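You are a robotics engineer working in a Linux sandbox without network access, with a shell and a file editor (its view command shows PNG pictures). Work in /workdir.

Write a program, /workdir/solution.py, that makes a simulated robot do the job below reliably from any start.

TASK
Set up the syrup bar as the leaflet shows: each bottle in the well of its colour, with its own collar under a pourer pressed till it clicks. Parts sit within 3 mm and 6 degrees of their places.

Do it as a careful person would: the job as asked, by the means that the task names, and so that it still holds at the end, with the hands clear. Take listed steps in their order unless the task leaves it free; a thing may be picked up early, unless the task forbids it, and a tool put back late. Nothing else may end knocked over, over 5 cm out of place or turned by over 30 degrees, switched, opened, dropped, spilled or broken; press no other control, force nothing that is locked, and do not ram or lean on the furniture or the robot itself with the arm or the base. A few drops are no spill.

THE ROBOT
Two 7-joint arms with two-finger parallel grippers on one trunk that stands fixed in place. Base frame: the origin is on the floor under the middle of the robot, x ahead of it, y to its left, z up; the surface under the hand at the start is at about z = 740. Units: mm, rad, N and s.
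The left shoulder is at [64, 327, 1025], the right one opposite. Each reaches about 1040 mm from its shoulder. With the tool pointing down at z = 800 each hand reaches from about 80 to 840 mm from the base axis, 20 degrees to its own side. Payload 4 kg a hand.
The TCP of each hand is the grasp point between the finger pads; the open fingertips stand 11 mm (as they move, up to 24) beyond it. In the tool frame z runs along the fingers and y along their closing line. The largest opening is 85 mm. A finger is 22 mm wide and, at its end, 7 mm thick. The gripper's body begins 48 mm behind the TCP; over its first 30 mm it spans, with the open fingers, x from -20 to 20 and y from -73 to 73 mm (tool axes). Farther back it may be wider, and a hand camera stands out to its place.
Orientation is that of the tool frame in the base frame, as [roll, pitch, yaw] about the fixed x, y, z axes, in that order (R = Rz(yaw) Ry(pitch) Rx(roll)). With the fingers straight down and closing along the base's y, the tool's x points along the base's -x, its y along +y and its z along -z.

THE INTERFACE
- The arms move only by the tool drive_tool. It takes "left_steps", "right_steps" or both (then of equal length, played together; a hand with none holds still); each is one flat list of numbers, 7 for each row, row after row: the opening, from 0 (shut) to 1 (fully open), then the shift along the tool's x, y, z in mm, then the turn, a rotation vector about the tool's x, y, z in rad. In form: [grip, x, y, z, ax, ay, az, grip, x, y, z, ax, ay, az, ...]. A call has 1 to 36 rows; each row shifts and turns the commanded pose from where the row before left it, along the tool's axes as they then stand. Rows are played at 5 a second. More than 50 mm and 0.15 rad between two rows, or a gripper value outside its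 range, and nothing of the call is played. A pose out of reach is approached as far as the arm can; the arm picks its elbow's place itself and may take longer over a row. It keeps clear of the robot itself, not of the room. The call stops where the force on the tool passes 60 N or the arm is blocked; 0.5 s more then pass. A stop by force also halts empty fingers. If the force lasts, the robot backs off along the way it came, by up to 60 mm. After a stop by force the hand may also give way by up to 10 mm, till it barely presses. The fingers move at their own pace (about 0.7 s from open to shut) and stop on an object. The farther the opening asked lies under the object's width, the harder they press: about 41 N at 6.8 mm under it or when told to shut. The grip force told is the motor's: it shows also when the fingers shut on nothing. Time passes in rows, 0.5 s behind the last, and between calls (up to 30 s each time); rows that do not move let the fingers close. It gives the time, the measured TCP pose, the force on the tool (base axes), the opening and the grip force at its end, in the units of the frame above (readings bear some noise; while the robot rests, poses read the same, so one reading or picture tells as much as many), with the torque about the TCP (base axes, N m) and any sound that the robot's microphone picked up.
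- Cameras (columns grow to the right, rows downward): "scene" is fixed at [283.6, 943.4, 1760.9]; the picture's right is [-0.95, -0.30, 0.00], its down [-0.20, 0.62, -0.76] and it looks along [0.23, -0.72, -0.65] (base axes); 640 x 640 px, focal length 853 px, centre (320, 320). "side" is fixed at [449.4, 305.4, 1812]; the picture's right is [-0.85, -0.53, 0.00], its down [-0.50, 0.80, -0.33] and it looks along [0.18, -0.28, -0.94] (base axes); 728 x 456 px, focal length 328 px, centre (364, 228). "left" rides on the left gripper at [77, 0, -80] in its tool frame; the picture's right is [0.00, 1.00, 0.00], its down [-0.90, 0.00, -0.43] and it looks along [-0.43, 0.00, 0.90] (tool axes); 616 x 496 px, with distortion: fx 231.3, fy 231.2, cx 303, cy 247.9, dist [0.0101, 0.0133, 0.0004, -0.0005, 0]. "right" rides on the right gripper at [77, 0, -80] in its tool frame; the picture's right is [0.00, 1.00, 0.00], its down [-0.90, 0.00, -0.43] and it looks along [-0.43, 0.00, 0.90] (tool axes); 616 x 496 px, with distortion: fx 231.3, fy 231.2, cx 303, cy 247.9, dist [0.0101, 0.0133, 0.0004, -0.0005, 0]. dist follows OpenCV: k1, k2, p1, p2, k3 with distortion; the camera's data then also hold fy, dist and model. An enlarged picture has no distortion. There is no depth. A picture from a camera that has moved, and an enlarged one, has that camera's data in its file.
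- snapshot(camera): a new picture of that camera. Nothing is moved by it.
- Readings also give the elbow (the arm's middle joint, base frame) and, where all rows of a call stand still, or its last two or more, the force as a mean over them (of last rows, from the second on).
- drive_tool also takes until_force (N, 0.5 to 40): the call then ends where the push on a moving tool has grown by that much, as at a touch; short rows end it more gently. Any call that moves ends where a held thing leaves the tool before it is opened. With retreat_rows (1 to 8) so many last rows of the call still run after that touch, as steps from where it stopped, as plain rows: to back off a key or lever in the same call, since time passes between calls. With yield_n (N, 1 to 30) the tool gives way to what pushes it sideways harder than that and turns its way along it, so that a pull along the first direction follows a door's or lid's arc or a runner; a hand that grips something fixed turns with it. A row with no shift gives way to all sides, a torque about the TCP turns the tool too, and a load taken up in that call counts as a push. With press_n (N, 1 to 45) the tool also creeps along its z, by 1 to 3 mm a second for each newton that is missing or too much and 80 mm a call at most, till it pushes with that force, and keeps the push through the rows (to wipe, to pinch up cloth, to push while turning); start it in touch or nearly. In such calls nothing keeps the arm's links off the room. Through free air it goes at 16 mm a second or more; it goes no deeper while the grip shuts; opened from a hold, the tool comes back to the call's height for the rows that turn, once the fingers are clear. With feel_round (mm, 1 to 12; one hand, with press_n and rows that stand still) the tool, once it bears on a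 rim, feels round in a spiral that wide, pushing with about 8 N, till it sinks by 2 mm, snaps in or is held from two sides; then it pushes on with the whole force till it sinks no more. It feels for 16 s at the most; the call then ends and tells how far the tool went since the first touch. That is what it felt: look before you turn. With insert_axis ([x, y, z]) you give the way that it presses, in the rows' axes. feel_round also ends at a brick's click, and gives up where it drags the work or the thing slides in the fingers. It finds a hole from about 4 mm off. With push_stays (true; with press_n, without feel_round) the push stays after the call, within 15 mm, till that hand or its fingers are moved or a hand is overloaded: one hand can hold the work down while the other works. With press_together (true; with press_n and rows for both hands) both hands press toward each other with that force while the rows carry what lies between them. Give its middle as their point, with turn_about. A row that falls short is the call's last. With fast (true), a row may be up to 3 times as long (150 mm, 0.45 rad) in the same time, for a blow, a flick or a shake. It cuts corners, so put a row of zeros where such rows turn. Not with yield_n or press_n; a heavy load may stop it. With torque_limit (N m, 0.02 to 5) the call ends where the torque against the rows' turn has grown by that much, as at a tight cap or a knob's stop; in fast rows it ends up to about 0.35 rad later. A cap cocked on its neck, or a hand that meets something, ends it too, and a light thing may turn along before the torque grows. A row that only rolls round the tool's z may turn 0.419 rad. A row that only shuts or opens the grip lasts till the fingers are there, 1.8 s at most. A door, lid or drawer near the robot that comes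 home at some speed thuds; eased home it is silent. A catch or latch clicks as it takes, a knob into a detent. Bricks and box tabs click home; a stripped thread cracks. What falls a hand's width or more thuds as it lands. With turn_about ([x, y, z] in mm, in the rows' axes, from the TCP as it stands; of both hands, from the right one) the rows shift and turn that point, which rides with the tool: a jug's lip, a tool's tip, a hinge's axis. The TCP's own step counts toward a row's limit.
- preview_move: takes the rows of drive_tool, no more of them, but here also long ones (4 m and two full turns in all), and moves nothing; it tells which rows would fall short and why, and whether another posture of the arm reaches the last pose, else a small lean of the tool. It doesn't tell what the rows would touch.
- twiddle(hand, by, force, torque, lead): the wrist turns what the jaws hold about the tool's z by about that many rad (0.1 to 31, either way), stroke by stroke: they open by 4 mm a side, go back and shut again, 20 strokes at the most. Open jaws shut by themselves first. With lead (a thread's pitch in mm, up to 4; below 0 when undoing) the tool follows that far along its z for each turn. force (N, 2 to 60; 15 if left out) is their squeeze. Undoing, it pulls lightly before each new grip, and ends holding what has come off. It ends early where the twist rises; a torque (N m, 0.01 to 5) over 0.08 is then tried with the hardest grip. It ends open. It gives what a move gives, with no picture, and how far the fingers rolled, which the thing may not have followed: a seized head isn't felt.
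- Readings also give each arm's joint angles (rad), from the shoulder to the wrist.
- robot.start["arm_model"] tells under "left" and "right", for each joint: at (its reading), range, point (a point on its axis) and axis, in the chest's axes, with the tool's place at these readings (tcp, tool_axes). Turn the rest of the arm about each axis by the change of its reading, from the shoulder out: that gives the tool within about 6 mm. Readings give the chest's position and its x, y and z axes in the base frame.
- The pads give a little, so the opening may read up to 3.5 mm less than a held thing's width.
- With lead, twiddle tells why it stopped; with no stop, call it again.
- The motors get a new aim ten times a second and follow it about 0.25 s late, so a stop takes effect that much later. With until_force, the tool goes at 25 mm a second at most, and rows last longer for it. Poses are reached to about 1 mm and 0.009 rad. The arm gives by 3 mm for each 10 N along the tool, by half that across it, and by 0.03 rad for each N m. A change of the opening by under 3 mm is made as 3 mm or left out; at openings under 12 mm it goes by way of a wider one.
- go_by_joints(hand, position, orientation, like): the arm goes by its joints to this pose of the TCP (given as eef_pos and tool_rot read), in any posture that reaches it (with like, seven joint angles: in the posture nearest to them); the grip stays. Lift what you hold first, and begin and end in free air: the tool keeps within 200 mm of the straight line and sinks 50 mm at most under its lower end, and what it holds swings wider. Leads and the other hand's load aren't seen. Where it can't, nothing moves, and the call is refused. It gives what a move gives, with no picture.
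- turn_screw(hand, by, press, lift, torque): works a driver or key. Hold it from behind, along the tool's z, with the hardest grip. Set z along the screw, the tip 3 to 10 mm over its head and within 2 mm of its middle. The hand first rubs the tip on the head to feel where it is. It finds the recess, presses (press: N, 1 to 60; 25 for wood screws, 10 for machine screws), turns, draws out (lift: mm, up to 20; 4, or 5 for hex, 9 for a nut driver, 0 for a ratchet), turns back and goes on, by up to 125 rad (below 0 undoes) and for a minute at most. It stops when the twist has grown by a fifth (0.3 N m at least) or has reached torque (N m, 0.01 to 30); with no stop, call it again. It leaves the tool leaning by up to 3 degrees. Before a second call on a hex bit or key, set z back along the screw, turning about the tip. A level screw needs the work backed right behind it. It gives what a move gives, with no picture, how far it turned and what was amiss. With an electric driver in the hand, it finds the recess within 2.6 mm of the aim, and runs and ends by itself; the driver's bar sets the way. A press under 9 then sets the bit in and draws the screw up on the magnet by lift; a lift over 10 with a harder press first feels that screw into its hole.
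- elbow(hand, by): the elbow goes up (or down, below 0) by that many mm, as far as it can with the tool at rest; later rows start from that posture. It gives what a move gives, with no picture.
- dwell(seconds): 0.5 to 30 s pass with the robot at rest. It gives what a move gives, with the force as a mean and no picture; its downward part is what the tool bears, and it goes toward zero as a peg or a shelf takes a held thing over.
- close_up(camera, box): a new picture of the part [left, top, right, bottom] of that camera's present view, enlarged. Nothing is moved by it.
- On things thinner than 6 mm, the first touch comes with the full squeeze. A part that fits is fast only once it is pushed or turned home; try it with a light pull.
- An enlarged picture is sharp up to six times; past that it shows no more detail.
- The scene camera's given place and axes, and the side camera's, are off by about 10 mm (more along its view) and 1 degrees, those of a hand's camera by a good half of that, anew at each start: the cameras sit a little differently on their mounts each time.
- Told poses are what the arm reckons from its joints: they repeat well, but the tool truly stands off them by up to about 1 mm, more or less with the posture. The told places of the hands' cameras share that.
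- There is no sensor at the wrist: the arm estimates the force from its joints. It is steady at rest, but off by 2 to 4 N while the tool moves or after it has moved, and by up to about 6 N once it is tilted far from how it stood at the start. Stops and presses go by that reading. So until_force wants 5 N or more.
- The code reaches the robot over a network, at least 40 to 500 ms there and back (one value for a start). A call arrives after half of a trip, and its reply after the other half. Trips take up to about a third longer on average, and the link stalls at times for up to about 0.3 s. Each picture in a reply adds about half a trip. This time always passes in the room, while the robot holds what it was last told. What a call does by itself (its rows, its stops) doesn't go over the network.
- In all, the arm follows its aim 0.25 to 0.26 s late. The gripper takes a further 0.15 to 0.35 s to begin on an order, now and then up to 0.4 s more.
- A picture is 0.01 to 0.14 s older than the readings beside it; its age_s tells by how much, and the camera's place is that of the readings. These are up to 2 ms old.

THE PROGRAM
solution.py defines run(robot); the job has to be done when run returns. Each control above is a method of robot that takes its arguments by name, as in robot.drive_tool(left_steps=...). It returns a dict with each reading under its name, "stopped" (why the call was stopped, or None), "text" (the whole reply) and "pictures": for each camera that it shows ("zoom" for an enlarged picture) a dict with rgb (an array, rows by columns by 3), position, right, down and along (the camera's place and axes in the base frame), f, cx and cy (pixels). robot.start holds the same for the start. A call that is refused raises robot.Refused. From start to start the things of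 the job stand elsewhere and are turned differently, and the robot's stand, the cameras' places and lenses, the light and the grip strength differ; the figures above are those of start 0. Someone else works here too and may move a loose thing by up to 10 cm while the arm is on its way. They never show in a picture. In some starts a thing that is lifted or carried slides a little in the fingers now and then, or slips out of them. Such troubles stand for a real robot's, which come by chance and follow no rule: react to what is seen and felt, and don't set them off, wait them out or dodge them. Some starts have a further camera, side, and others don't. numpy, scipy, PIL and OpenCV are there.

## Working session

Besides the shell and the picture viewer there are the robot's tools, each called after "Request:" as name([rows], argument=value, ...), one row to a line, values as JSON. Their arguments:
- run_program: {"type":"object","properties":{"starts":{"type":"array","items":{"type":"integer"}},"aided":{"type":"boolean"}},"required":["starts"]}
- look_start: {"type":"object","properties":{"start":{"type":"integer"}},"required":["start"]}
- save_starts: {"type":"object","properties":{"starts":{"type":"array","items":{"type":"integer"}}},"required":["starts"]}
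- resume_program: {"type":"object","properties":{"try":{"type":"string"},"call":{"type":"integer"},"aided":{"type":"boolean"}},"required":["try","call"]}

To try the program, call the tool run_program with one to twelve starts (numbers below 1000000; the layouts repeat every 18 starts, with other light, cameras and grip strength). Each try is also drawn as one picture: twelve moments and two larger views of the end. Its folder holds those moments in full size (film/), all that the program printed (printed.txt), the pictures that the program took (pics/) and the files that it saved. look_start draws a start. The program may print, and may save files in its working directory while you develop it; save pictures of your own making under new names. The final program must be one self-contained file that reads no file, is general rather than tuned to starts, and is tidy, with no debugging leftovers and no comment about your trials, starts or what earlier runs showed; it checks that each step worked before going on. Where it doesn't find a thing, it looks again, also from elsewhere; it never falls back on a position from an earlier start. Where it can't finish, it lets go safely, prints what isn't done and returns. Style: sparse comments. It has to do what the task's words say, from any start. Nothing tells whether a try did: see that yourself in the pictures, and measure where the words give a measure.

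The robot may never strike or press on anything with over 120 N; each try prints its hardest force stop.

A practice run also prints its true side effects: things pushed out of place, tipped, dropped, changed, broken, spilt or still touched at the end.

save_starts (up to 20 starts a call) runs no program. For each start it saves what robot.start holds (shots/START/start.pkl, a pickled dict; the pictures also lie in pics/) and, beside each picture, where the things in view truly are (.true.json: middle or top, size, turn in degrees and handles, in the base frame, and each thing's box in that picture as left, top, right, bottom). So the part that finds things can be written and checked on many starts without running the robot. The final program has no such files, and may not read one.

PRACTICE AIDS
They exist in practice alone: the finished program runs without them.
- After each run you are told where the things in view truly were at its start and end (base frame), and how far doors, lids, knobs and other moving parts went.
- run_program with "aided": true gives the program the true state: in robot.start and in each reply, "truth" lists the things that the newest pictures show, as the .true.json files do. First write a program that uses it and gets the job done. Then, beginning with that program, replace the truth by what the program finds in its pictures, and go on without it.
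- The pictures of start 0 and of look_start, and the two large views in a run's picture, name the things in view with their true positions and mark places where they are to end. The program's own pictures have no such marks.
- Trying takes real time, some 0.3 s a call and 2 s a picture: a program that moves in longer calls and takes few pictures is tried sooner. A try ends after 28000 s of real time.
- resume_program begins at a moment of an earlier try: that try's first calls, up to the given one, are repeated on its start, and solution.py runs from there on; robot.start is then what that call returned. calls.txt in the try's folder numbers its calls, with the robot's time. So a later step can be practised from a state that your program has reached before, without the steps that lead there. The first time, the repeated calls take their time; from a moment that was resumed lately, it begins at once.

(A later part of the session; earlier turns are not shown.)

```bash
cd /workdir && ls -la . src dev && cat src/a_base.py src/b_see.py
```

```text
.:
total 44
drwxr-xr-x  9 agent agent 4096 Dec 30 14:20 .
drwxr-xr-x 22 root  root  4096 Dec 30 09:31 ..
drwxr-xr-x  3 agent agent 4096 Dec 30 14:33 dev
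drwxr-xr-x  2 agent agent 4096 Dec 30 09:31 pics
drwxr-xr-x 28 agent agent 4096 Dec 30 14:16 runs
drwxr-xr-x 36 agent agent 4096 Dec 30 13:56 shots
-rw-r--r--  1 agent agent  865 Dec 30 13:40 show.py
-rw-r--r--  1 agent agent 1212 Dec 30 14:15 solution.py
drwxr-xr-x  2 agent agent 4096 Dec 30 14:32 src
drwxr-xr-x  3 agent agent 4096 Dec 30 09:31 start0
drwxr-xr-x  2 agent agent 4096 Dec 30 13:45 v

dev:
total 144
drwxr-xr-x 3 agent agent 4096 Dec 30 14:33 .
drwxr-xr-x 9 agent agent 4096 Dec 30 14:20 ..
drwxr-xr-x 2 agent agent 4096 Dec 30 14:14 __pycache__
-rw-r--r-- 1 agent agent  291 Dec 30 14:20 build.py
-rw-r--r-- 1 agent agent 8053 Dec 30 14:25 cal.pkl
-rw-r--r-- 1 agent agent  946 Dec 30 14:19 col.py
-rw-r--r-- 1 agent agent 3523 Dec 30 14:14 ex.py
-rw-r--r-- 1 agent agent 3687 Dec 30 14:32 found0.pkl
-rw-r--r-- 1 agent agent 3687 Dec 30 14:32 found1.pkl
-rw-r--r-- 1 agent agent 3687 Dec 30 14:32 found10.pkl
-rw-r--r-- 1 agent agent 3687 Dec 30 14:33 found11.pkl
-rw-r--r-- 1 agent agent 3687 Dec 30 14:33 found12.pkl
-rw-r--r-- 1 agent agent 3687 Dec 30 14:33 found13.pkl
-rw-r--r-- 1 agent agent 3687 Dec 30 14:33 found14.pkl
-rw-r--r-- 1 agent agent 3687 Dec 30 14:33 found15.pkl
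-rw-r--r-- 1 agent agent 3687 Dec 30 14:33 found16.pkl
-rw-r--r-- 1 agent agent 3687 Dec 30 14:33 found17.pkl
-rw-r--r-- 1 agent agent 3687 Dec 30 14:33 found2.pkl
-rw-r--r-- 1 agent agent 3687 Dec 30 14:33 found3.pkl
-rw-r--r-- 1 agent agent 3687 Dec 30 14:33 found4.pkl
-rw-r--r-- 1 agent agent 3687 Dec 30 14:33 found5.pkl
-rw-r--r-- 1 agent agent 3687 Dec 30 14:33 found6.pkl
-rw-r--r-- 1 agent agent 3687 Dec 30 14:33 found7.pkl
-rw-r--r-- 1 agent agent 3687 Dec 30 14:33 found8.pkl
-rw-r--r-- 1 agent agent 3687 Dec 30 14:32 found9.pkl
-rw-r--r-- 1 agent agent 1718 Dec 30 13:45 g.py
-rw-r--r-- 1 agent agent 2764 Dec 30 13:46 g2.py
-rw-r--r-- 1 agent agent  657 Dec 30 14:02 kin.py
-rw-r--r-- 1 agent agent 2227 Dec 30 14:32 lib.py
-rw-r--r-- 1 agent agent  855 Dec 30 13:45 m.py
-rw-r--r-- 1 agent agent 3667 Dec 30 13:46 rackfit.py
-rw-r--r-- 1 agent agent  584 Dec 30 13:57 sv.py
-rw-r--r-- 1 agent agent 1201 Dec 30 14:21 t1.py
-rw-r--r-- 1 agent agent 1766 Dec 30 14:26 t2.py
-rw-r--r-- 1 agent agent 2261 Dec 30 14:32 t3.py

src:
total 68
drwxr-xr-x 2 agent agent  4096 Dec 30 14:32 .
drwxr-xr-x 9 agent agent  4096 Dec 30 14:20 ..
-rw-r--r-- 1 agent agent  2161 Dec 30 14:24 a_base.py
-rw-r--r-- 1 agent agent 11426 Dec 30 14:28 b_see.py
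-rw-r--r-- 1 agent agent 11544 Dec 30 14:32 c_parts.py
-rw-r--r-- 1 agent agent 13029 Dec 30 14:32 d_plan.py
-rw-r--r-- 1 agent agent 12476 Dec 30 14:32 e_job.py
"""Sets up the syrup bar: bottles, collars, pourers, straw cup, posts and sign, in this order."""
import cv2
import numpy as np
from scipy.ndimage import gaussian_filter1d, map_coordinates
from scipy.optimize import least_squares
from scipy.spatial.transform import Rotation

UP = np.array([0.0, 0.0, 1.0])
TABLE = 740.0
BENCH = (300.0, 1000.0, -640.0, 600.0)
FLAVOURS = ("red", "yellow", "green", "purple", "blue")

# The rack in its own frame: origin on the table amid the wells, x toward the post holes.
RACK_TOP, WELL_FLOOR = 35.0, 6.0
RACK_FRONT, RACK_BACK, RACK_END = -61.8, 71.8, 221.8
WELLS = np.array([[0.0, (2.5 - i) * 72] for i in range(6)])
HOLES = np.array([[56.0, 144.0], [56.0, -144.0]])


def unit(v):
    return v / np.maximum(np.linalg.norm(v, axis=-1, keepdims=True), 1e-9)


def dot(a, b):
    return (a * b).sum(-1)


def turn(axis, degrees):
    return Rotation.from_rotvec(np.multiply.outer(np.radians(degrees), np.eye(3)["xyz".index(axis)])).as_matrix()


def pose(rot=np.eye(3), pos=(0, 0, 0)):
    rot, pos = np.asarray(rot, float), np.asarray(pos, float)
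    out = np.zeros(np.broadcast_shapes(rot.shape[:-2], pos.shape[:-1]) + (4, 4))
    out[..., :3, :3], out[..., :3, 3], out[..., 3, 3] = rot, pos, 1
    return out


def shifted(frame, by):
    out = frame.copy()
    out[..., :3, 3] += by
    return out


def apply(frame, points):
    return np.asarray(points, float) @ np.swapaxes(frame[..., :3, :3], -1, -2) + (
        frame[..., None, :3, 3] if frame.ndim > 2 else frame[:3, 3])


def angle_between(a, b):
    return np.degrees(np.arccos(np.clip((dot(a[..., :3, :3], b[..., :3, :3]).sum(-1) - 1) / 2, -1, 1)))


def ring(radius, z, count=32):
    t = np.arange(count) * 2 * np.pi / count
    return np.c_[radius * np.cos(t), radius * np.sin(t), np.full(count, float(z))]


def lathe(*profile):
    return np.vstack([ring(radius, z) for radius, z in profile])


def box(xs, ys, zs):
    return np.array([[x, y, z] for x in xs for y in ys for z in zs], float)


def tip_reach(gap):
    """How far the fingertips stand beyond the TCP at this opening."""
    return 24 - 51.4 * (1 - np.sqrt(1 - ((gap / 2 - 4.5) / 57.15) ** 2))
CAMERA_AT = np.array([77.0, 0.0, -80.0])
CAMERA_AXES = np.array([[0, 1, 0], [-1, 0, 0], [0, 0, 1]]) @ turn("y", 25.5)


# Hue range in degrees and least saturation, once the table's colour is balanced.
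HUES = {"red": (-8, 18, 0.36), "yellow": (41, 66, 0.45), "green": (88, 148, 0.25), "purple": (250, 310, 0.18),
        "blue": (196, 235, 0.2), "teal": (153, 192, 0.3), "pink": (318, 352, 0.33), "wood": (18, 40, 0.4)}


class Eye:
    """What is learnt about one hand camera: its offset on the mount and its colour gains."""

    def __init__(self):
        self.mount = np.zeros(6)
        self.gain = np.ones(3)


class View:
    def __init__(self, picture, eye, tool, gap):
        self.rgb, self.eye, self.tool, self.gap = picture["rgb"], eye, tool, gap
        self.f = picture["f"]
        self.centre = np.array([picture["cx"], picture["cy"]]) - 0.5
        self.place, self.axes = apply(tool, CAMERA_AT), CAMERA_AXES @ tool[:3, :3].T
        self.size = np.array(self.rgb.shape[1::-1])
        self.maps = {}

    def camera(self):
        mount = self.eye.mount
        return self.place + mount[:3] @ self.axes, cv2.Rodrigues(mount[3:])[0] @ self.axes

    def project(self, points):
        place, axes = self.camera()
        q = (points - place) @ axes.T
        return q[..., :2] / np.maximum(q[..., 2:], 5.0) * self.f + self.centre

    def scale(self, points):
        place, axes = self.camera()
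        return self.f / np.maximum((points - place) @ axes[2], 5.0)

    def gradient(self, points, normal):
        """Pixels that each point's image goes along its normal for a mm's shift along x, y and z."""
        uv = self.project(points)
        return np.stack([dot(self.project(points + 0.01 * e) - uv, normal) * 100 for e in np.eye(3)], -1)

    def across(self, points, tangent, side):
        """Image normals of edges that run along tangent, pointing toward side."""
        uv = self.project(points)
        normal = unit(self.project(points + 0.1 * tangent) - uv)[:, ::-1] * [1, -1]
        return normal * np.sign(dot(self.project(points + 0.1 * side) - uv, normal))[:, None]

    def sample(self, image, points):
        """The image's values where these points show, NaN outside of it."""
        uv = self.project(points).astype(np.float32)
        flat = uv.reshape(-1, uv.shape[-2], 2) if uv.ndim > 2 else uv[None]
        out = cv2.remap(image, flat, None, cv2.INTER_LINEAR, borderValue=(np.nan,) * 4)
        return out.reshape(uv.shape[:-1] + image.shape[2:])

    def cover(self, hulls, margin):
        """The pixels that these convex bodies cover, each widened by the margin in mm."""
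        mask = np.zeros(self.rgb.shape[:2], np.uint8)
        place, axes = self.camera()
        for points in hulls:
            if ((points - place) @ axes[2]).max() > 10:
                hull = cv2.convexHull(self.project(points).clip(-2e4, 2e4).astype(np.int32))
                cv2.fillConvexPoly(mask, hull, 1)
                cv2.polylines(mask, [hull], True, 1, int(2 * margin * np.median(self.scale(points)) + 1))
        return mask > 0

    def map(self, name):
        """The balanced picture, a mask, or how much each pixel looks like the named stuff."""
        if name not in self.maps:
            self.maps[name] = self.make_map(name)
        return self.maps[name]

    def make_map(self, name):
        if name == "rgb":
            return cv2.GaussianBlur(self.rgb * self.eye.gain.astype(np.float32), (0, 0), 0.6)
        if name == "hsv":
            return cv2.cvtColor(self.map("rgb"), cv2.COLOR_RGB2HSV)
        if name == "hand":
            return self.cover([apply(self.tool, hull) for hull in finger_hulls(self.gap)], 1.2)
        hue, sat, val = cv2.split(self.map("hsv"))
        if name == "dark":
            return ramp(val, 0.62, 0.42) * ramp(sat, 0.45, 0.3)
        if name == "steel":
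            return ramp(sat, 0.19, 0.11)
        if name == "straws":
            pink, teal = (cv2.GaussianBlur(self.map(n), (0, 0), self.f / 60) for n in ("pink", "teal"))
            return ramp(np.minimum(pink, teal), 0.0, 0.12)
        low, high, least = HUES[name]
        if name in ("yellow", "wood"):
            hue = hue + 10 * ramp(sat, 0.66, 0.78)
        off = abs((hue - (low + high) / 2 + 180) % 360 - 180) - (high - low) / 2
        return ramp(off, 2.5, -2.5) * ramp(sat, least - 0.06, least + 0.06) * ramp(val, 0.1, 0.2)


def ramp(value, zero, one):
    return np.clip((value - zero) / (one - zero), 0, 1)


def finger_hulls(gap):
    """Convex bodies in the tool frame that make up the fingers and the palm."""
    half, tip = gap / 2, tip_reach(gap)
    hulls = [box((-20, 20), (-38, 38), (-50, -70))]
    for side in (1, -1):
        hulls += [hull * [1, side, 1] for hull in (
            np.vstack([box((-11, 8.5), (half, half + 7.5), (tip,)), box((-11, 11), (half, half + 7.5), (tip - 38,))]),
            box((-8, 8), (half + 5, half + 13.5), (tip - 6, tip - 40)),
            np.vstack([box((-9, 9), (half + 3, half + 17), (tip - 30,)),
                       box((-10, 10), (half, half + 29), (tip - 41, tip - 55))]),
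            np.vstack([box((-20, 20), (half - 1, half + 14), (tip - 37,)), box((-20, 20), (4, 22), (-62,))]),
            np.vstack([box((-12, 12), (half + 10, half + 29), (tip - 43,)), box((-12, 12), (45, 70), (-75,))]))]
    return hulls


def grid(xs, ys, z):
    x, y = np.meshgrid(xs, ys, indexing="ij")
    return np.stack([x, y, np.full(x.shape, float(z))], -1)


def balance(views):
    """Sets a camera's gains so that the table top shows in its true colour at brightness 1."""
    points = grid(np.arange(340, 860, 8.0), np.arange(-500, 500, 8.0), TABLE)
    seen = np.vstack([v.sample(v.rgb.astype(np.float32), points).reshape(-1, 3) for v in views])
    seen = seen[np.isfinite(seen[:, 0])]
    seen = seen[(seen.min(1) > 0.55 * seen.max(1)) & (seen[:, 1] > 60) & (seen.max(1) < 250)]
    level = np.median(seen[:, 1])
    views[0].eye.gain = np.array([1.05, 1, 0.8]) / np.median(seen / seen[:, 1:2], 0) / level


def find_edges(image, uv, normal, reach):
    """Offset along each normal to the steepest rise of the image, with that slope and the value past it."""
    steps = np.arange(-reach - 2, reach + 2.1, 0.5)
    at = uv[:, None] + normal[:, None] * steps[:, None]
    line = map_coordinates(image, [at[..., 1], at[..., 0]], order=1, cval=np.nan)
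    slope = gaussian_filter1d(line, 2, axis=1, order=1)
    slope[~np.isfinite(line).all(1)] = 0
    rows = np.arange(len(uv))
    best = slope[:, 4:-4].argmax(1) + 4
    before, peak, after = (slope[rows, best + d] for d in (-1, 0, 1))
    fine = 0.25 * (before - after) / np.minimum(before - 2 * peak + after, -1e-9)
    peak = np.where((peak >= before) & (peak >= after), peak, 0)
    return steps[best] + fine.clip(-0.5, 0.5), peak, line[rows, best + 4]


def rack_edges():
    """Points on the edges of the rack's top, each with the direction toward the teal side."""
    circle = ring(1, 0, 40)
    points = [circle * 25.68 + [*at, 0] for at in WELLS] + [circle[::2] * 7.41 + [*at, 0] for at in HOLES]
    inward = [circle] * 6 + [circle[::2]] * 2
    for a, b, count, way in (((RACK_BACK, -215), (RACK_BACK, 215), 40, (-1, 0)),
                             ((RACK_FRONT, -215), (RACK_FRONT, 215), 40, (1, 0)),
                             ((-55, RACK_END), (65, RACK_END), 14, (0, -1)),
                             ((-55, -RACK_END), (65, -RACK_END), 14, (0, 1))):
        points.append(np.linspace([*a, 0], [*b, 0], count))
        inward.append(np.tile([*way, 0], (count, 1)))
    return np.vstack(points) + UP * RACK_TOP, np.vstack(inward)


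def fingertip_edges(gap):
    """Points on the fingertips' outline in the tool frame, with each edge's direction and its outer side."""
    points, tangent, side = [], [], []
    tip, half = tip_reach(gap), gap / 2 - 0.12
    for s in (1, -1):
        for a, b, out in (((8.45, half + 1.5, tip), (8.45, half + 5, tip), (1, 0, 1)),
                          ((8, half, tip), (-8, half, tip), (0, -1, 0)),
                          ((-11, half, tip - 3), (-11, half, tip - 25), (0, -1, 0))):
            line = np.linspace(a, b, 8) * [1, s, 1]
            points.append(line)
            tangent.append(np.tile(unit(line[-1] - line[0]), (8, 1)))
            side.append(np.tile(np.multiply(out, [1, s, 1]), (8, 1)))
    return np.vstack(points), np.vstack(tangent), np.vstack(side)


def calibrate(views, rack):
    """Fits the rack's pose and the cameras' mounts to the edges of the rack and of the fingertips."""
    points, inward = rack_edges()
    eyes = list({id(v.eye): v.eye for v in views}.values())
    rack = rack.copy()
    wobble = np.zeros((len(views), 6))
    spread = np.r_[50, 50, 10, 1, np.tile([8, 8, 8, 0.015, 0.015, 0.015], len(eyes)),
                   np.tile([0.4, 0.4, 0.4, 0.001, 0.001, 0.001], len(views))]
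    for reach in (22, 16, 12, 8, 6, 4, 3, 2, 1.5, 1.5):
        frame = pose(turn("z", rack[3]), rack[:3])
        blocks = []
        for k, view in enumerate(views):
            place, axes = view.camera()
            rgb = view.map("rgb")
            world, way = apply(frame, points), inward @ frame[:3, :3].T
            world += wobble[k, :3] + np.cross(wobble[k, 3:], world - place)
            sets = [(world, np.cross(way, UP), way, rgb[..., 1] - 0.8 * rgb[..., 0], 0.01, 0.28)]
            if reach < 10:
                tips, tangent, side = fingertip_edges(view.gap)
                rot = view.tool[:3, :3].T
                sets.append((apply(view.tool, tips), tangent @ rot, side @ rot, rgb[..., 1], 0.04, 0.55))
            for on_finger, (at, tangent, side, image, least_slope, least_past) in enumerate(sets):
                normal, scale = view.across(at, tangent, side), view.scale(at)
                offset, slope, past = find_edges(image, view.project(at), normal, max(3, int(reach * np.median(scale))))
                ok = (slope > least_slope) & (past > least_past)
                at, g = at[ok], view.gradient(at[ok], normal[ok])
                spin = np.cross(at - place, g)
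                jac = np.zeros((len(at), len(spread)))
                jac[:, 4 + 6 * eyes.index(view.eye):][:, :6] = np.c_[-g @ axes.T, spin @ axes.T]
                if not on_finger:
                    jac[:, :4] = np.c_[g, np.cross(at - rack[:3], g)[:, 2]]
                    jac[:, 4 + 6 * (len(eyes) + k):][:, :6] = np.c_[g, spin]
                blocks.append((jac, offset[ok], np.maximum(reach / 4 * scale[ok], 0.5)))
        jac, offset, sigma = (np.concatenate(part) for part in zip(*blocks))
        held = np.r_[0, 0, rack[2] - TABLE, 0, np.concatenate([eye.mount for eye in eyes]), wobble.ravel()]
        step, rest = solve(jac, offset, sigma, held, spread)
        rack += step[:4] * [1, 1, 1, 180 / np.pi]
        for k, eye in enumerate(eyes):
            eye.mount = eye.mount + step[4 + 6 * k:][:6]
        wobble += step[4 + 6 * len(eyes):].reshape(-1, 6)
    return pose(turn("z", rack[3]), rack[:3]), np.mean(abs(rest) < 1)


def solve(jac, offset, sigma, held, spread):
    """A robust Gauss-Newton step for parameters that now lie at held, with a prior of that spread about zero."""
    rest = offset
    for _ in range(6):
        weighed = jac.T / (sigma ** 2 + rest ** 2) / 4
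        step = np.linalg.solve(weighed @ jac + np.diag(spread ** -2.0), weighed @ offset - held / spread ** 2)
        rest = offset - jac @ step
    return step, rest
```

```bash
cd /workdir && cat src/c_parts.py src/d_plan.py
```

```text
# Weights on red, green and blue that rise from the table (or from white) into each stuff.
CONTRAST = {"red": (0.75, -0.55, -0.3), "yellow": (0.42, 0.25, -0.87), "green": (-0.62, 0.77, -0.15),
            "purple": (0.05, -0.66, 0.76), "blue": (-0.6, 0.0, 0.79), "pink": (0.66, -0.75, 0.07),
            "wood": (0.7, -0.17, -0.7), "dark": (-0.15, -0.15, -0.1), "bright": (0.2, 0.2, 0.2)}
LYING = turn("y", 90)


def marks(stuff, weight, points):
    return [(stuff, weight / len(points), point) for point in np.asarray(points, float)]


def flat(xs, ys, z):
    return box(xs, ys, (z,))


class Rest:
    """A way for a thing to rest on the table, with the marks that it then shows around its origin."""

    def __init__(self, marks, rot=np.eye(3), height=0.0, yaws=(0,)):
        self.marks, self.frame, self.yaws = marks, pose(rot, (0, 0, height)), yaws


class Part:
    """A loose thing. Its frame has the origin under its middle and z up, as it stands in the finished bar."""

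    def __init__(self, kind, colour=None):
        self.kind, self.colour = kind, colour
        self.name = f"{colour} {kind}" if colour else kind
        self.frame, self.placed, self.circles = None, False, []
        around = range(0, 360, 10)
        if kind == "bottle":
            self.pieces = [(colour, lathe((23, 0), (24.8, 2), (24.8, 96), (24, 105), (22, 112), (19, 118), (16, 122))),
                           (None, lathe((12, 122), (12, 148)))]
            self.circles = [(colour, 8.9, 148.0)]
            self.solids = [(25, 0, 122), (12, 122, 148)]
            self.rests = [
                Rest(marks(colour, 0.4, ring(10, 20, 4)) + marks(colour, 0.6, ring(16, 104, 8))
                     + marks(colour, -0.4, ring(42, 112, 8))),
                Rest(marks(colour, 1, flat((8, 20, 90, 102, 112), (-13, 0, 13), 28))
                     + marks(colour, -0.5, flat((10, 60, 110), (-40, 40), 24))
                     + marks(colour, -0.4, flat((-20, 136), (0,), 24)), LYING, 25, around)]
        elif kind == "collar":
            self.pieces = [(colour, lathe((17.5, 0), (18, 0.6), (18, 11.4), (17.5, 12)))]
            self.solids = [(18, 0, 12)]
            self.rests = [
                Rest(marks(colour, 1, ring(15.3, 8, 12)) + marks(colour, -0.8, ring(26, 8, 12))
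                     + marks(colour, -0.2, ring(2, 8, 2))),
                Rest(marks(colour, 1, flat((3, 9), (-13, -5, 5, 13), 20))
                     + marks(colour, -0.9, flat((-10, 22), (-10, 0, 10), 20)), LYING, 18, range(0, 180, 10))]
        elif kind == "pourer":
            self.pieces = [("dark", lathe((15.2, 0), (15.7, 0.6), (15.7, 17.3), (12, 19.5))),
                           (None, lathe((7, 20), (2.6, 48)))]
            self.solids = [(16, 0, 20), (5, 20, 48)]
            self.rests = [
                Rest(marks("dark", 0.75, flat((3, 9, 15), (-11, 0, 11), 16))
                     + marks("steel", 0.4, flat((29, 34, 39, 44), (0,), 16))
                     + marks("dark", -0.3, flat((-11, 30), (-11, 11), 16))
                     + marks("dark", -0.3, flat((3, 15), (-24, 24), 16))
                     + marks("steel", -0.3, flat((34, 44), (-10, 10), 16)), LYING, 16, around),
                Rest(marks("dark", 0.75, ring(12, 12, 10)) + marks("steel", 0.3, box((0,), (0,), (32, 44)))
                     + marks("dark", -0.7, ring(24, 12, 10)))]
        elif kind == "cup":
            self.pieces = [(None, lathe((25, 0), (25, 86))), (None, lathe((18, 86), (19, 120)))]
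            self.circles = [("dark", 22.8, 86.0)]
            self.solids = [(25, 0, 86), (20, 86, 120)]
            self.rests = [
                Rest(marks("straws", 0.8, ring(8, 104, 6)) + marks("dark", 0.5, ring(19, 86, 10))
                     + marks("dark", -0.3, ring(30, 86, 10)) + marks("straws", -0.3, ring(45, 104, 8))),
                Rest(marks("straws", 0.7, flat((98, 110), (-8, 8), 28))
                     + marks("steel", 0.4, flat((10, 40, 70), (-12, 12), 28))
                     + marks("steel", -0.4, flat((10, 40, 70), (-38, 38), 28))
                     + marks("straws", -0.3, flat((40, 160), (0,), 28)), LYING, 25, around)]
        elif kind == "post":
            self.pieces = [("wood", lathe((7, 1), (7, 192))), (None, lathe((4, 192), (4, 203), (2, 207.9)))]
            self.circles = [("bright", 2.0, 208.0)]
            self.solids = [(7, 0, 192), (4, 192, 208)]
            self.rests = [
                Rest(marks("wood", 0.9, box((0,), (0,), (48, 80, 112, 144, 176)))
                     + marks("steel", 0.2, [(0, 0, 200)]) + marks("wood", -0.5, ring(18, 144, 8))),
                Rest(marks("wood", 0.9, flat(range(6, 190, 20), (0,), 8)) + marks("steel", 0.2, [(200, 0, 8)])
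                     + marks("wood", -0.5, flat((20, 100, 180), (-16, 16), 8))
                     + marks("wood", -0.3, flat((-12, 206), (0,), 8)), LYING, 7, range(0, 360, 3))]
        elif kind == "sign":
            self.pieces = [("pink", box((-156, 156), (-4, 4), (0, 50)))] + [
                ("pink", box((132 * s, 156 * s), (-14, 14), (0, 16))) for s in (1, -1)]
            self.solids = []
            ends = (-148, -130, -110, 110, 130, 148)
            self.rests = [
                Rest(marks("pink", 1, box(ends, (0,), (12, 44))) + marks("pink", -0.5, flat(ends, (-20, 20), 52))
                     + marks("pink", -0.4, flat((-172, 172), (0,), 28)), yaws=range(0, 180, 2))]
        self.rest = self.rests[0]

    def hulls(self, frame=None):
        return [apply(self.frame if frame is None else frame, points) for _, points in self.pieces]


RACK_REST = Rest(marks("teal", 1, flat((-30, 34, 64), range(-216, 217, 72), RACK_TOP))
                 + marks("teal", -0.5, flat((-90, 100), range(-200, 201, 80), RACK_TOP))
                 + marks("teal", -0.5, flat((-30, 50), (-260, 260), RACK_TOP)), yaws=range(-30, 31, 2))
LEAFLET_LEAN = pose(turn("y", 29))
LEAFLET_REST = Rest(
    marks("teal", 1, apply(LEAFLET_LEAN, box((0,), (-14, -26, -172, -184), (58, 68))))
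    + marks("teal", 0.5, apply(LEAFLET_LEAN, box((0,), (-43, -71, -100, -128, -156), (36, 54))))
    + marks("teal", -0.5, apply(LEAFLET_LEAN, box((0,), (-20, -100, -180), (6, 86))))
    + marks("teal", -0.3, apply(LEAFLET_LEAN, box((0,), (8, -202), (30, 60))))
    + marks("steel", 0.3, apply(LEAFLET_LEAN, box((0,), (20, 185, -175), (95, 130)))), yaws=range(-24, 25, 3))


def search(views, rest, region, step, table, hidden=(), count=1):
    """The likeliest frames of a thing that rests so within the region, each with its score."""
    pad = int(max(np.linalg.norm(point[:2]) for _, _, point in rest.marks) / step) + 1
    nx, ny = int((region[1] - region[0]) / step) + 1, int((region[3] - region[2]) / step) + 1
    xs, ys = region[0] + step * np.arange(-pad, nx + pad), region[2] + step * np.arange(-pad, ny + pad)
    masks = [view.map("hand") | view.cover(hidden, 1.5) for view in views]
    layers = {}
    for stuff, z in {(stuff, round(point[2])) for stuff, _, point in rest.marks}:
        seen = np.array([view.sample(np.where(mask, np.float32("nan"), view.map(stuff)), grid(xs, ys, table + z))
                         for view, mask in zip(views, masks)])
        layers[stuff, z] = (np.nansum(seen, 0) / (np.isfinite(seen).sum(0) + 0.1 * (len(views) - 1) + 1e-6)
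                            ).astype(np.float32)
    best, best_yaw = np.full((nx, ny), -9.0), np.zeros((nx, ny))
    for yaw in rest.yaws:
        score, rot = np.zeros((nx, ny), np.float32), turn("z", yaw)
        for stuff, weight, point in rest.marks:
            i, j = np.round((rot @ point)[:2] / step).astype(int) + pad
            score += weight * layers[stuff, round(point[2])][i:i + nx, j:j + ny]
        best_yaw[score > best] = yaw
        best = np.maximum(best, score)
    found = []
    for _ in range(count):
        i, j = np.unravel_index(cv2.blur(best, (3, 3)).argmax(), best.shape)
        found.append((pose(turn("z", best_yaw[i, j]), (xs[i + pad], ys[j + pad], table)) @ rest.frame, best[i, j]))
        cv2.circle(best, (int(j), int(i)), int(28 / step), -9.0, -1)
    return found


def outline(view, part, frame):
    """Points on the edges that the part shows in this view, with normals into the stuff and its name."""
    hulls = part.hulls(frame)
    edges = []
    for k, ((stuff, _), world) in enumerate(zip(part.pieces, hulls)):
        if stuff is None:
            continue
        uv = view.project(world)
        order = cv2.convexHull(uv.astype(np.float32), returnPoints=False).ravel()
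        order = np.r_[order, order[0]]
        sides = np.diff(uv[order], axis=0)
        length = np.r_[0, np.cumsum(np.linalg.norm(np.diff(world[order], axis=0), axis=1) + 1e-6)]
        at = np.linspace(0, length[-1], int(np.clip(length[-1] / 2, 24, 120)), endpoint=False) + 0.5
        points = np.stack([np.interp(at, length, world[order, d]) for d in range(3)], -1)
        normal = unit(sides[np.searchsorted(length, at) - 1])[:, ::-1] * [1, -1]
        normal *= np.sign(dot(uv.mean(0) - view.project(points), normal))[:, None]
        edges.append((points, normal, stuff, view.cover(hulls[:k] + hulls[k + 1:], 1.5)))
    for stuff, radius, z in part.circles:
        if dot(view.camera()[0] - apply(frame, [0, 0, z]), frame[:3, 2]) > 20:
            points, out = apply(frame, ring(radius, z, 60)), ring(1, 0, 60) @ frame[:3, :3].T
            above = [hull for hull, (_, own) in zip(hulls, part.pieces) if own[:, 2].min() >= z]
            edges.append((points, view.across(points, np.cross(out, frame[:3, 2]), -out), stuff, view.cover(above, 0)))
    shown = []
    for points, normal, stuff, covered in edges:
        free = view.sample((~(covered | view.map("hand"))).astype(np.float32), points) > 0.99
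        if free.any():
            shown.append((points[free], normal[free], stuff))
    return shown


def fit(views, part, frame, twists, reaches=(5, 3, 1.5, 1)):
    """Moves the frame along the twists till the part's edges lie on the pictures' edges.

    Each twist is a shift and a turn about the frame's origin, as large as one may expect. Returns the
    frame and the share of the part's outline that the pictures bear out.
    """
    twists, held, share = np.asarray(twists, float), np.zeros(len(twists)), 0.0
    for reach in reaches:
        blocks, total = [], 0
        for view in views:
            for points, normal, stuff in outline(view, part, frame):
                scale = view.scale(points)
                offset, slope, _ = find_edges(view.map("rgb") @ np.float32(CONTRAST[stuff]), view.project(points),
                                              normal, int(reach * np.median(scale) + 1.5))
                ok = slope > 0.005
                g = view.gradient(points, normal)
                jac = np.c_[g, np.cross(points - frame[:3, 3], g)] @ twists.T
                blocks.append((jac[ok], offset[ok], np.maximum(reach / 4 * scale[ok], 0.5),
                               np.maximum(0.7 * scale[ok], 1.0)))
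                total += len(points)
        if total < 12:
            return frame, 0.0
        jac, offset, sigma, near = (np.concatenate(column) for column in zip(*blocks))
        step, rest = solve(jac, offset, sigma, held, np.ones(len(twists)))
        held += step
        move = step @ twists
        frame = pose(cv2.Rodrigues(move[3:])[0] @ frame[:3, :3], frame[:3, 3] + move[:3])
        share = (abs(rest) < near).sum() / total
    return frame, share


def table_twists(rest):
    return [(6, 0, 0, 0, 0, 0), (0, 6, 0, 0, 0, 0)] + [(0, 0, 0, 0, 0, 0.15)] * (len(rest.yaws) > 1)
UPPER_ARM, FOREARM, WRIST = 420.0, 314.0, 310.0
FULL_REACH = 727.0
WIDE = 85.0


def attitude(azimuth, tilt, roll=0.0):
    """Tool axes with the camera toward the azimuth and the fingers tilted from straight down toward the camera."""
    return turn("z", azimuth) @ turn("x", roll) @ turn("y", np.negative(tilt)) @ np.diag([1.0, -1, -1])


def attitude_angles(frame):
    x, y, z = frame[:3, :3].T
    azimuth = np.arctan2(y[0], -y[1])
    ahead = np.array([np.cos(azimuth), np.sin(azimuth), 0])
    return np.degrees([azimuth, np.arctan2(z @ ahead, x @ ahead), np.arcsin(-y[2])])


def posture(shoulder, tools):
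    """With the elbow up: shoulder-to-wrist distance, wrist and elbow points, and the three wrist angles."""
    z = tools[..., :3, 2]
    wrist = tools[..., :3, 3] - WRIST * z
    span = np.linalg.norm(wrist - shoulder, axis=-1, keepdims=True)
    out = (wrist - shoulder) / span
    up = unit(UP - out * out[..., 2:])
    foot = (UPPER_ARM ** 2 - FOREARM ** 2 + span ** 2) / (2 * span)
    elbow = shoulder + foot * out + np.sqrt(np.maximum(UPPER_ARM ** 2 - foot ** 2, 0)) * up
    fore = unit(wrist - elbow)
    hinge = unit(np.cross(fore, z))
    swing = lambda a, b, axis: np.degrees(np.arctan2(dot(np.cross(a, b), axis), dot(a, b)))
    return (span[..., 0], wrist, elbow, swing(np.cross(up, out), hinge, fore), swing(fore, z, hinge),
            swing(hinge, -tools[..., :3, 1], z))


def strain(shoulder, tools):
    """How awkward these tool poses are for the arm; infinite where they are out of its range."""
    span, _, _, twist, bend, roll = posture(shoulder, tools)
    cost = (ramp(span, 690, FULL_REACH) + ramp(span, 400, 300) + 1.5 * ramp(bend, 35, 10) + ramp(bend, 98, 113)
            + ramp(abs(twist), 90, 140) + ramp(abs(roll), 120, 160) + abs(roll) / 400)
    out = (span > FULL_REACH) | (span < 300) | (bend < 10) | (bend > 113) | (abs(twist) > 140) | (abs(roll) > 160)
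    return np.where(out, np.inf, cost)


def hand_spheres(gap):
    """Centres and radii, in the tool frame, of spheres that fill out the hand."""
    half, tip = gap / 2, tip_reach(gap)
    finger = ([(x, half + 3.6, tip - back, 3.6) for x in (-7.4, 0, 7.4) for back in (3.6, 11, 20, 30)]
              + [(x, half + 9.5, tip - back, 4) for x in (-4, 4) for back in (10, 18, 26)]
              + [(0, half + 12, tip - 35, 10), (0, half + 20, tip - 48, 12), (0, 56, -74, 14), (0, 38, -88, 15),
                 (0, (half + 78) / 2, (tip - 122) / 2, 12), (0, 18, -69, 21), (56, 24, -151, 26)]
              + [(x, y, z, 7) for x in (-13, 13) for y, z in ((half + 9, tip - 43), ((half + 22) / 2, tip / 2 - 52))])
    body = ([(0, 0, -98, 38), (78, 0, -102, 24), (52, 0, -114, 14), (56, 0, -151, 26), (-44, 0, -94, 18),
             (-44, 0, -112, 18)] + [(0, 0, z, 48) for z in range(-140, -330, -35)])
    return np.vstack([finger, np.multiply(finger, [1, -1, 1, 1]), body])


class Solid:
    """A box, or a cylinder about z if a radius is given."""

    def __init__(self, frame, xs=(0, 0), ys=(0, 0), zs=(0, 0), radius=None):
        spans = np.array([xs, ys, zs] if radius is None else [(-radius, radius)] * 2 + [zs], float)
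        self.frame, self.radius = frame @ pose(pos=spans.mean(1)), radius
        self.half = abs(spans[:, 1] - spans[:, 0]) / 2
        self.corners = apply(frame, box(*spans))

    def distance(self, points):
        local = (points - self.frame[:3, 3]) @ self.frame[:3, :3]
        over = abs(local) - self.half
        if self.radius is not None:
            over = np.stack([np.hypot(local[:, 0], local[:, 1]) - self.radius, over[:, 2]], -1)
        return np.linalg.norm(np.maximum(over, 0), axis=-1) + np.minimum(over.max(-1), 0)


def solids_of(part, frame=None):
    frame = part.frame if frame is None else frame
    if part.kind == "sign":
        return [Solid(frame, *zip(points.min(0), points.max(0))) for _, points in part.pieces]
    return [Solid(frame, zs=(low, high), radius=radius) for radius, low, high in part.solids]


def clearance(centres, radii, solids, most=30.0):
    """For each set of spheres, how near it comes to any solid."""
    flat_centres = centres.reshape(-1, 3)
    flat_radii = np.broadcast_to(radii, centres.shape[:-1]).ravel()
    near = np.full(len(flat_radii), most)
    low, high = (flat_centres.T - flat_radii - most).copy(), (flat_centres.T + flat_radii + most).copy()
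    for solid in solids:
        a, b = solid.corners.min(0), solid.corners.max(0)
        close = np.flatnonzero((low[2] < b[2]) & (low[0] < b[0]) & (high[0] > a[0]) & (low[1] < b[1]) & (high[1] > a[1]))
        near[close] = np.minimum(near[close], solid.distance(flat_centres[close]) - flat_radii[close])
    return near.reshape(centres.shape[:-1]).min(-1)


def arm_spheres(shoulder, tools, gap):
    hand = hand_spheres(gap)
    _, wrist, elbow, *_ = posture(shoulder, tools)
    fore = wrist[:, None] + (elbow - wrist)[:, None] * np.array([0.2, 0.45, 0.7])[:, None]
    return np.concatenate([apply(tools, hand[:, :3]), fore], 1), np.r_[hand[:, 3], 55, 60, 65]


class Grasp:
    """The tool's pose in a part's frame: the part's point `at` lies `deep` behind the fingertips."""

    def __init__(self, width, tilt, at, deep, aside=0.0, cost=0.0, final=True, along=0.0):
        rot = attitude(0, tilt)
        self.width, self.cost, self.final = width, cost, final
        self.point = np.array([along, 0, at], float)
        self.frame = pose(rot, self.point - rot @ [-aside * np.sign(tilt), 0, tip_reach(width) - deep])


def from_top(width, at, floor, tilts, aside=0.0, **more):
    """Grasps along a standing part whose lowest finger corner stays at the floor height."""
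    grasps = []
    for tilt in tilts:
        sin, cos = abs(np.sin(np.radians(tilt))), np.cos(np.radians(tilt))
        shift = aside * min(1, abs(tilt) / 25)
        cost = abs(tilt - 5) / 60 + abs(more.get("along", 0)) / 60
        grasps.append(Grasp(width, tilt, at, (at - floor - (11 - shift) * sin) / cos, shift, cost, **more))
    return grasps


def from_side(width, at, depth, tilts, cost=0.0, final=True, floor=-np.inf):
    """Grasps across a lying part that reach this deep past its axis, and along it not below the floor."""
    grasps = []
    for tilt in tilts:
        sin, cos = np.sin(np.radians(tilt)), np.cos(np.radians(tilt))
        deep = (depth - 11 * abs(cos)) / sin
        for side in (1, -1):
            grasps.append(Grasp(width, tilt * side, max(at, floor + deep * cos + 11 * sin), deep,
                                cost=cost + abs(tilt - 50) / 120, final=final and tilt <= 90))
    return grasps


def grasps_for(part, frame):
    standing = frame[2, 2] > 0.7
    leans = (-30, -20, -10, 0, 10, 20, 28, 35, 42, 50)
    sides = (35, 45, 55, 65, 78, 90, 105, 120, 135)
    if part.kind == "bottle":
        return from_top(24, 138, 124, leans) if standing else from_side(50, 60, 20, sides, final=False)
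    if part.kind == "collar":
        return from_top(36, 6, 1.3, leans, aside=5) if standing else from_side(36, 7, 15, sides, floor=1)
    if part.kind == "cup":
        return from_top(50, 79, 66, leans) if standing else from_side(50, 55, 20, sides)
    if part.kind == "post":
        return from_top(14, 182, 165, leans + (-42,)) if standing else from_side(14, 170, 5.5, sides[1:6]) + [
            Grasp(14, tilt * side, 176, 1.5, -8, cost=0.5) for tilt in (50, 65) for side in (1, -1)]
    if part.kind == "sign":
        return [grasp for along in (0, 40, -40, 80, -80)
                for grasp in from_top(8, 41, 25, leans + (-42, 57), along=along)]
    if standing:
        return from_top(31.5, 10, 1.5, leans, aside=3)
    return (from_side(31.5, 9, 14, sides, floor=0.5) + from_side(31.5, 9, 9, sides[3:], 0.6, floor=0.5)
            + from_side(7.5, 35, 12, sides, 0.8, False) + from_side(7.5, 35, 7, sides[4:7], 1.0, False))


def twins(part, frame):
    """The frames that the part may be said to have, by its symmetry."""
    frames = frame @ pose(turn("z", np.array([0, 180]) if part.kind == "sign" else np.arange(0, 360, 12)))
    if part.kind == "collar" and frame[2, 2] < 0.7:
        frames = np.concatenate([frames, frames @ pose(turn("x", 180), (0, 0, 12))])
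    return frames


def rate(shoulder, tools, gaps, solids, table, rise):
    """Cost and finger opening for coming straight down from rise above each of these tool poses."""
    cost = strain(shoulder, tools) + strain(shoulder, shifted(tools, UP * rise)).clip(0, None) * 0.3
    cost[tools[:, 2, 2] > -0.15] = np.inf
    best, opening = np.full(len(tools), np.inf), np.zeros(len(tools))
    ok = np.flatnonzero(np.isfinite(cost))
    for k, gap in enumerate(gaps):
        if len(ok):
            centres, radii = arm_spheres(shoulder, tools[ok], gap)
            over_table = (centres[..., 2] - radii - table)
            room = np.minimum(clearance(centres, radii, solids), np.where(radii > 5, over_table - 4, 99).min(-1))
            room = np.minimum(room, clearance(centres + UP * 14, radii, solids))
            extra = np.where((room < 1.5) | (over_table.min(-1) < 0.8), np.inf, 2 * ramp(room, 14, 1.5) ** 2 + 0.5 * k)
            opening[ok] = np.where(extra < best[ok], gap, opening[ok])
            best[ok] = np.minimum(best[ok], extra)
            ok = ok[extra > 0.5 * (k + 1)]
    return cost + best, opening


def eased(length, speed):
    """Shares of a way of this length at which rows end: short steps at both ends, speed at most between."""
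    marks = [0.0]
    while marks[-1] < length or len(marks) < 2:
        marks.append(marks[-1] + min(speed, 14 + 0.7 * marks[-1], 12 + 0.45 * (length - marks[-1])))
    return np.array(marks[1:]) / marks[-1]


def line(start, end, speed=45.0):
    swing = Rotation.from_matrix(start[:3, :3].T @ end[:3, :3]).as_rotvec()
    way = end[:3, 3] - start[:3, 3]
    share = eased(max(np.linalg.norm(way), 350 * np.linalg.norm(swing)), speed)[:, None]
    return pose(start[:3, :3] @ Rotation.from_rotvec(share * swing).as_matrix(), start[:3, 3] + share * way)


def route(shoulder, start, end, gap, solids, table, load=None, keep_tilt=False):
    """Tool poses from start to end over everything on the table, or None. load: carried points, tool frame."""
    first, last = attitude_angles(start), attitude_angles(end)
    last[0] = first[0] + (last[0] - first[0] + 180) % 360 - 180
    other = last - [360 * np.sign(last[0] - first[0] + 1e-9), 0, 0]
    body = hand_spheres(gap)
    if load is not None:
        body = np.vstack([body, np.c_[load, np.zeros(len(load))]])
    hang = [(frame[2, 3] - apply(frame, body[:, :3])[:, 2] + body[:, 3]).max() for frame in (start, end)]
    apart = np.linalg.norm((end - start)[:2, 3])
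    near_by = apart + 3 * angle_between(start, end) < 60
    best = (-np.inf, None)
    for height in (0,) * int(near_by) + (175, 215, 255, 300, 350):
        for goal, dip in [(g, d) for g in (last, other) for d in ((0,) if keep_tilt else (0, 0.5, 1))]:
            a, b = (shifted(f, UP * max(0, table + height + h - f[2, 3])) for f, h in zip((start, end), hang))
            sweep = np.linalg.norm(goal - first) + dip * (abs(first[1]) + abs(goal[1]))
            share = eased(max(np.linalg.norm((b - a)[:3, 3]), 6.2 * sweep), 45 if load is None else 38)[:, None]
            angles = first + share * (goal - first)
            angles[:, 1:] *= 1 - dip * np.sin(np.pi * share)
            legs = [pose(attitude(*angles.T), a[:3, 3] + share * (b - a)[:3, 3])]
            legs = [line(start, a, 40)] * int(a[2, 3] > start[2, 3]) + legs + [line(b, end, 40)] * int(b[2, 3] > end[2, 3])
            tools = np.concatenate([start[None]] + legs)
            limit = max(712, *posture(shoulder, np.array([start, end]))[0])
            out = posture(shoulder, tools)[1] - shoulder
            spare = np.linalg.norm(out[:, :2], axis=1) - np.sqrt(np.maximum(limit ** 2 - out[:, 2] ** 2, 0))
            tools[:, :2, 3] -= unit(out[:, :2]) * np.maximum(spare, 0)[:, None]
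            span, _, _, twist, bend, roll = posture(shoulder, tools)
            if (span[1:].min() < 280 or bend[1:].min() < min(10, bend[0]) or bend[1:].max() > max(114, bend[0])
                    or abs(np.diff(roll)).max() > 60 or abs(np.diff(twist)).max() > 60 or abs(roll[1:]).max() > 168):
                continue
            dense = np.concatenate([tools[1:], (tools[1:] + tools[:-1]) / 2])
            centres, radii = arm_spheres(shoulder, dense, gap)
            if load is not None:
                centres, radii = np.concatenate([centres, apply(dense, load)], 1), np.r_[radii, np.zeros(len(load))]
            off = np.min([np.linalg.norm((dense - f)[:, :2, 3], axis=1) + 2 * angle_between(dense, f)
                          for f in (start, end)], 0)
            room = np.minimum(clearance(centres, radii, solids), (centres[..., 2] - radii).min(-1) - table + 2)
            slack = (room - np.minimum(22, 0.4 * off)).min()
            if slack >= 0:
                return tools[1:]
            if room.min() > 0 and slack > max(best[0], -10):
                best = (slack, tools[1:])
    return best[1]
```

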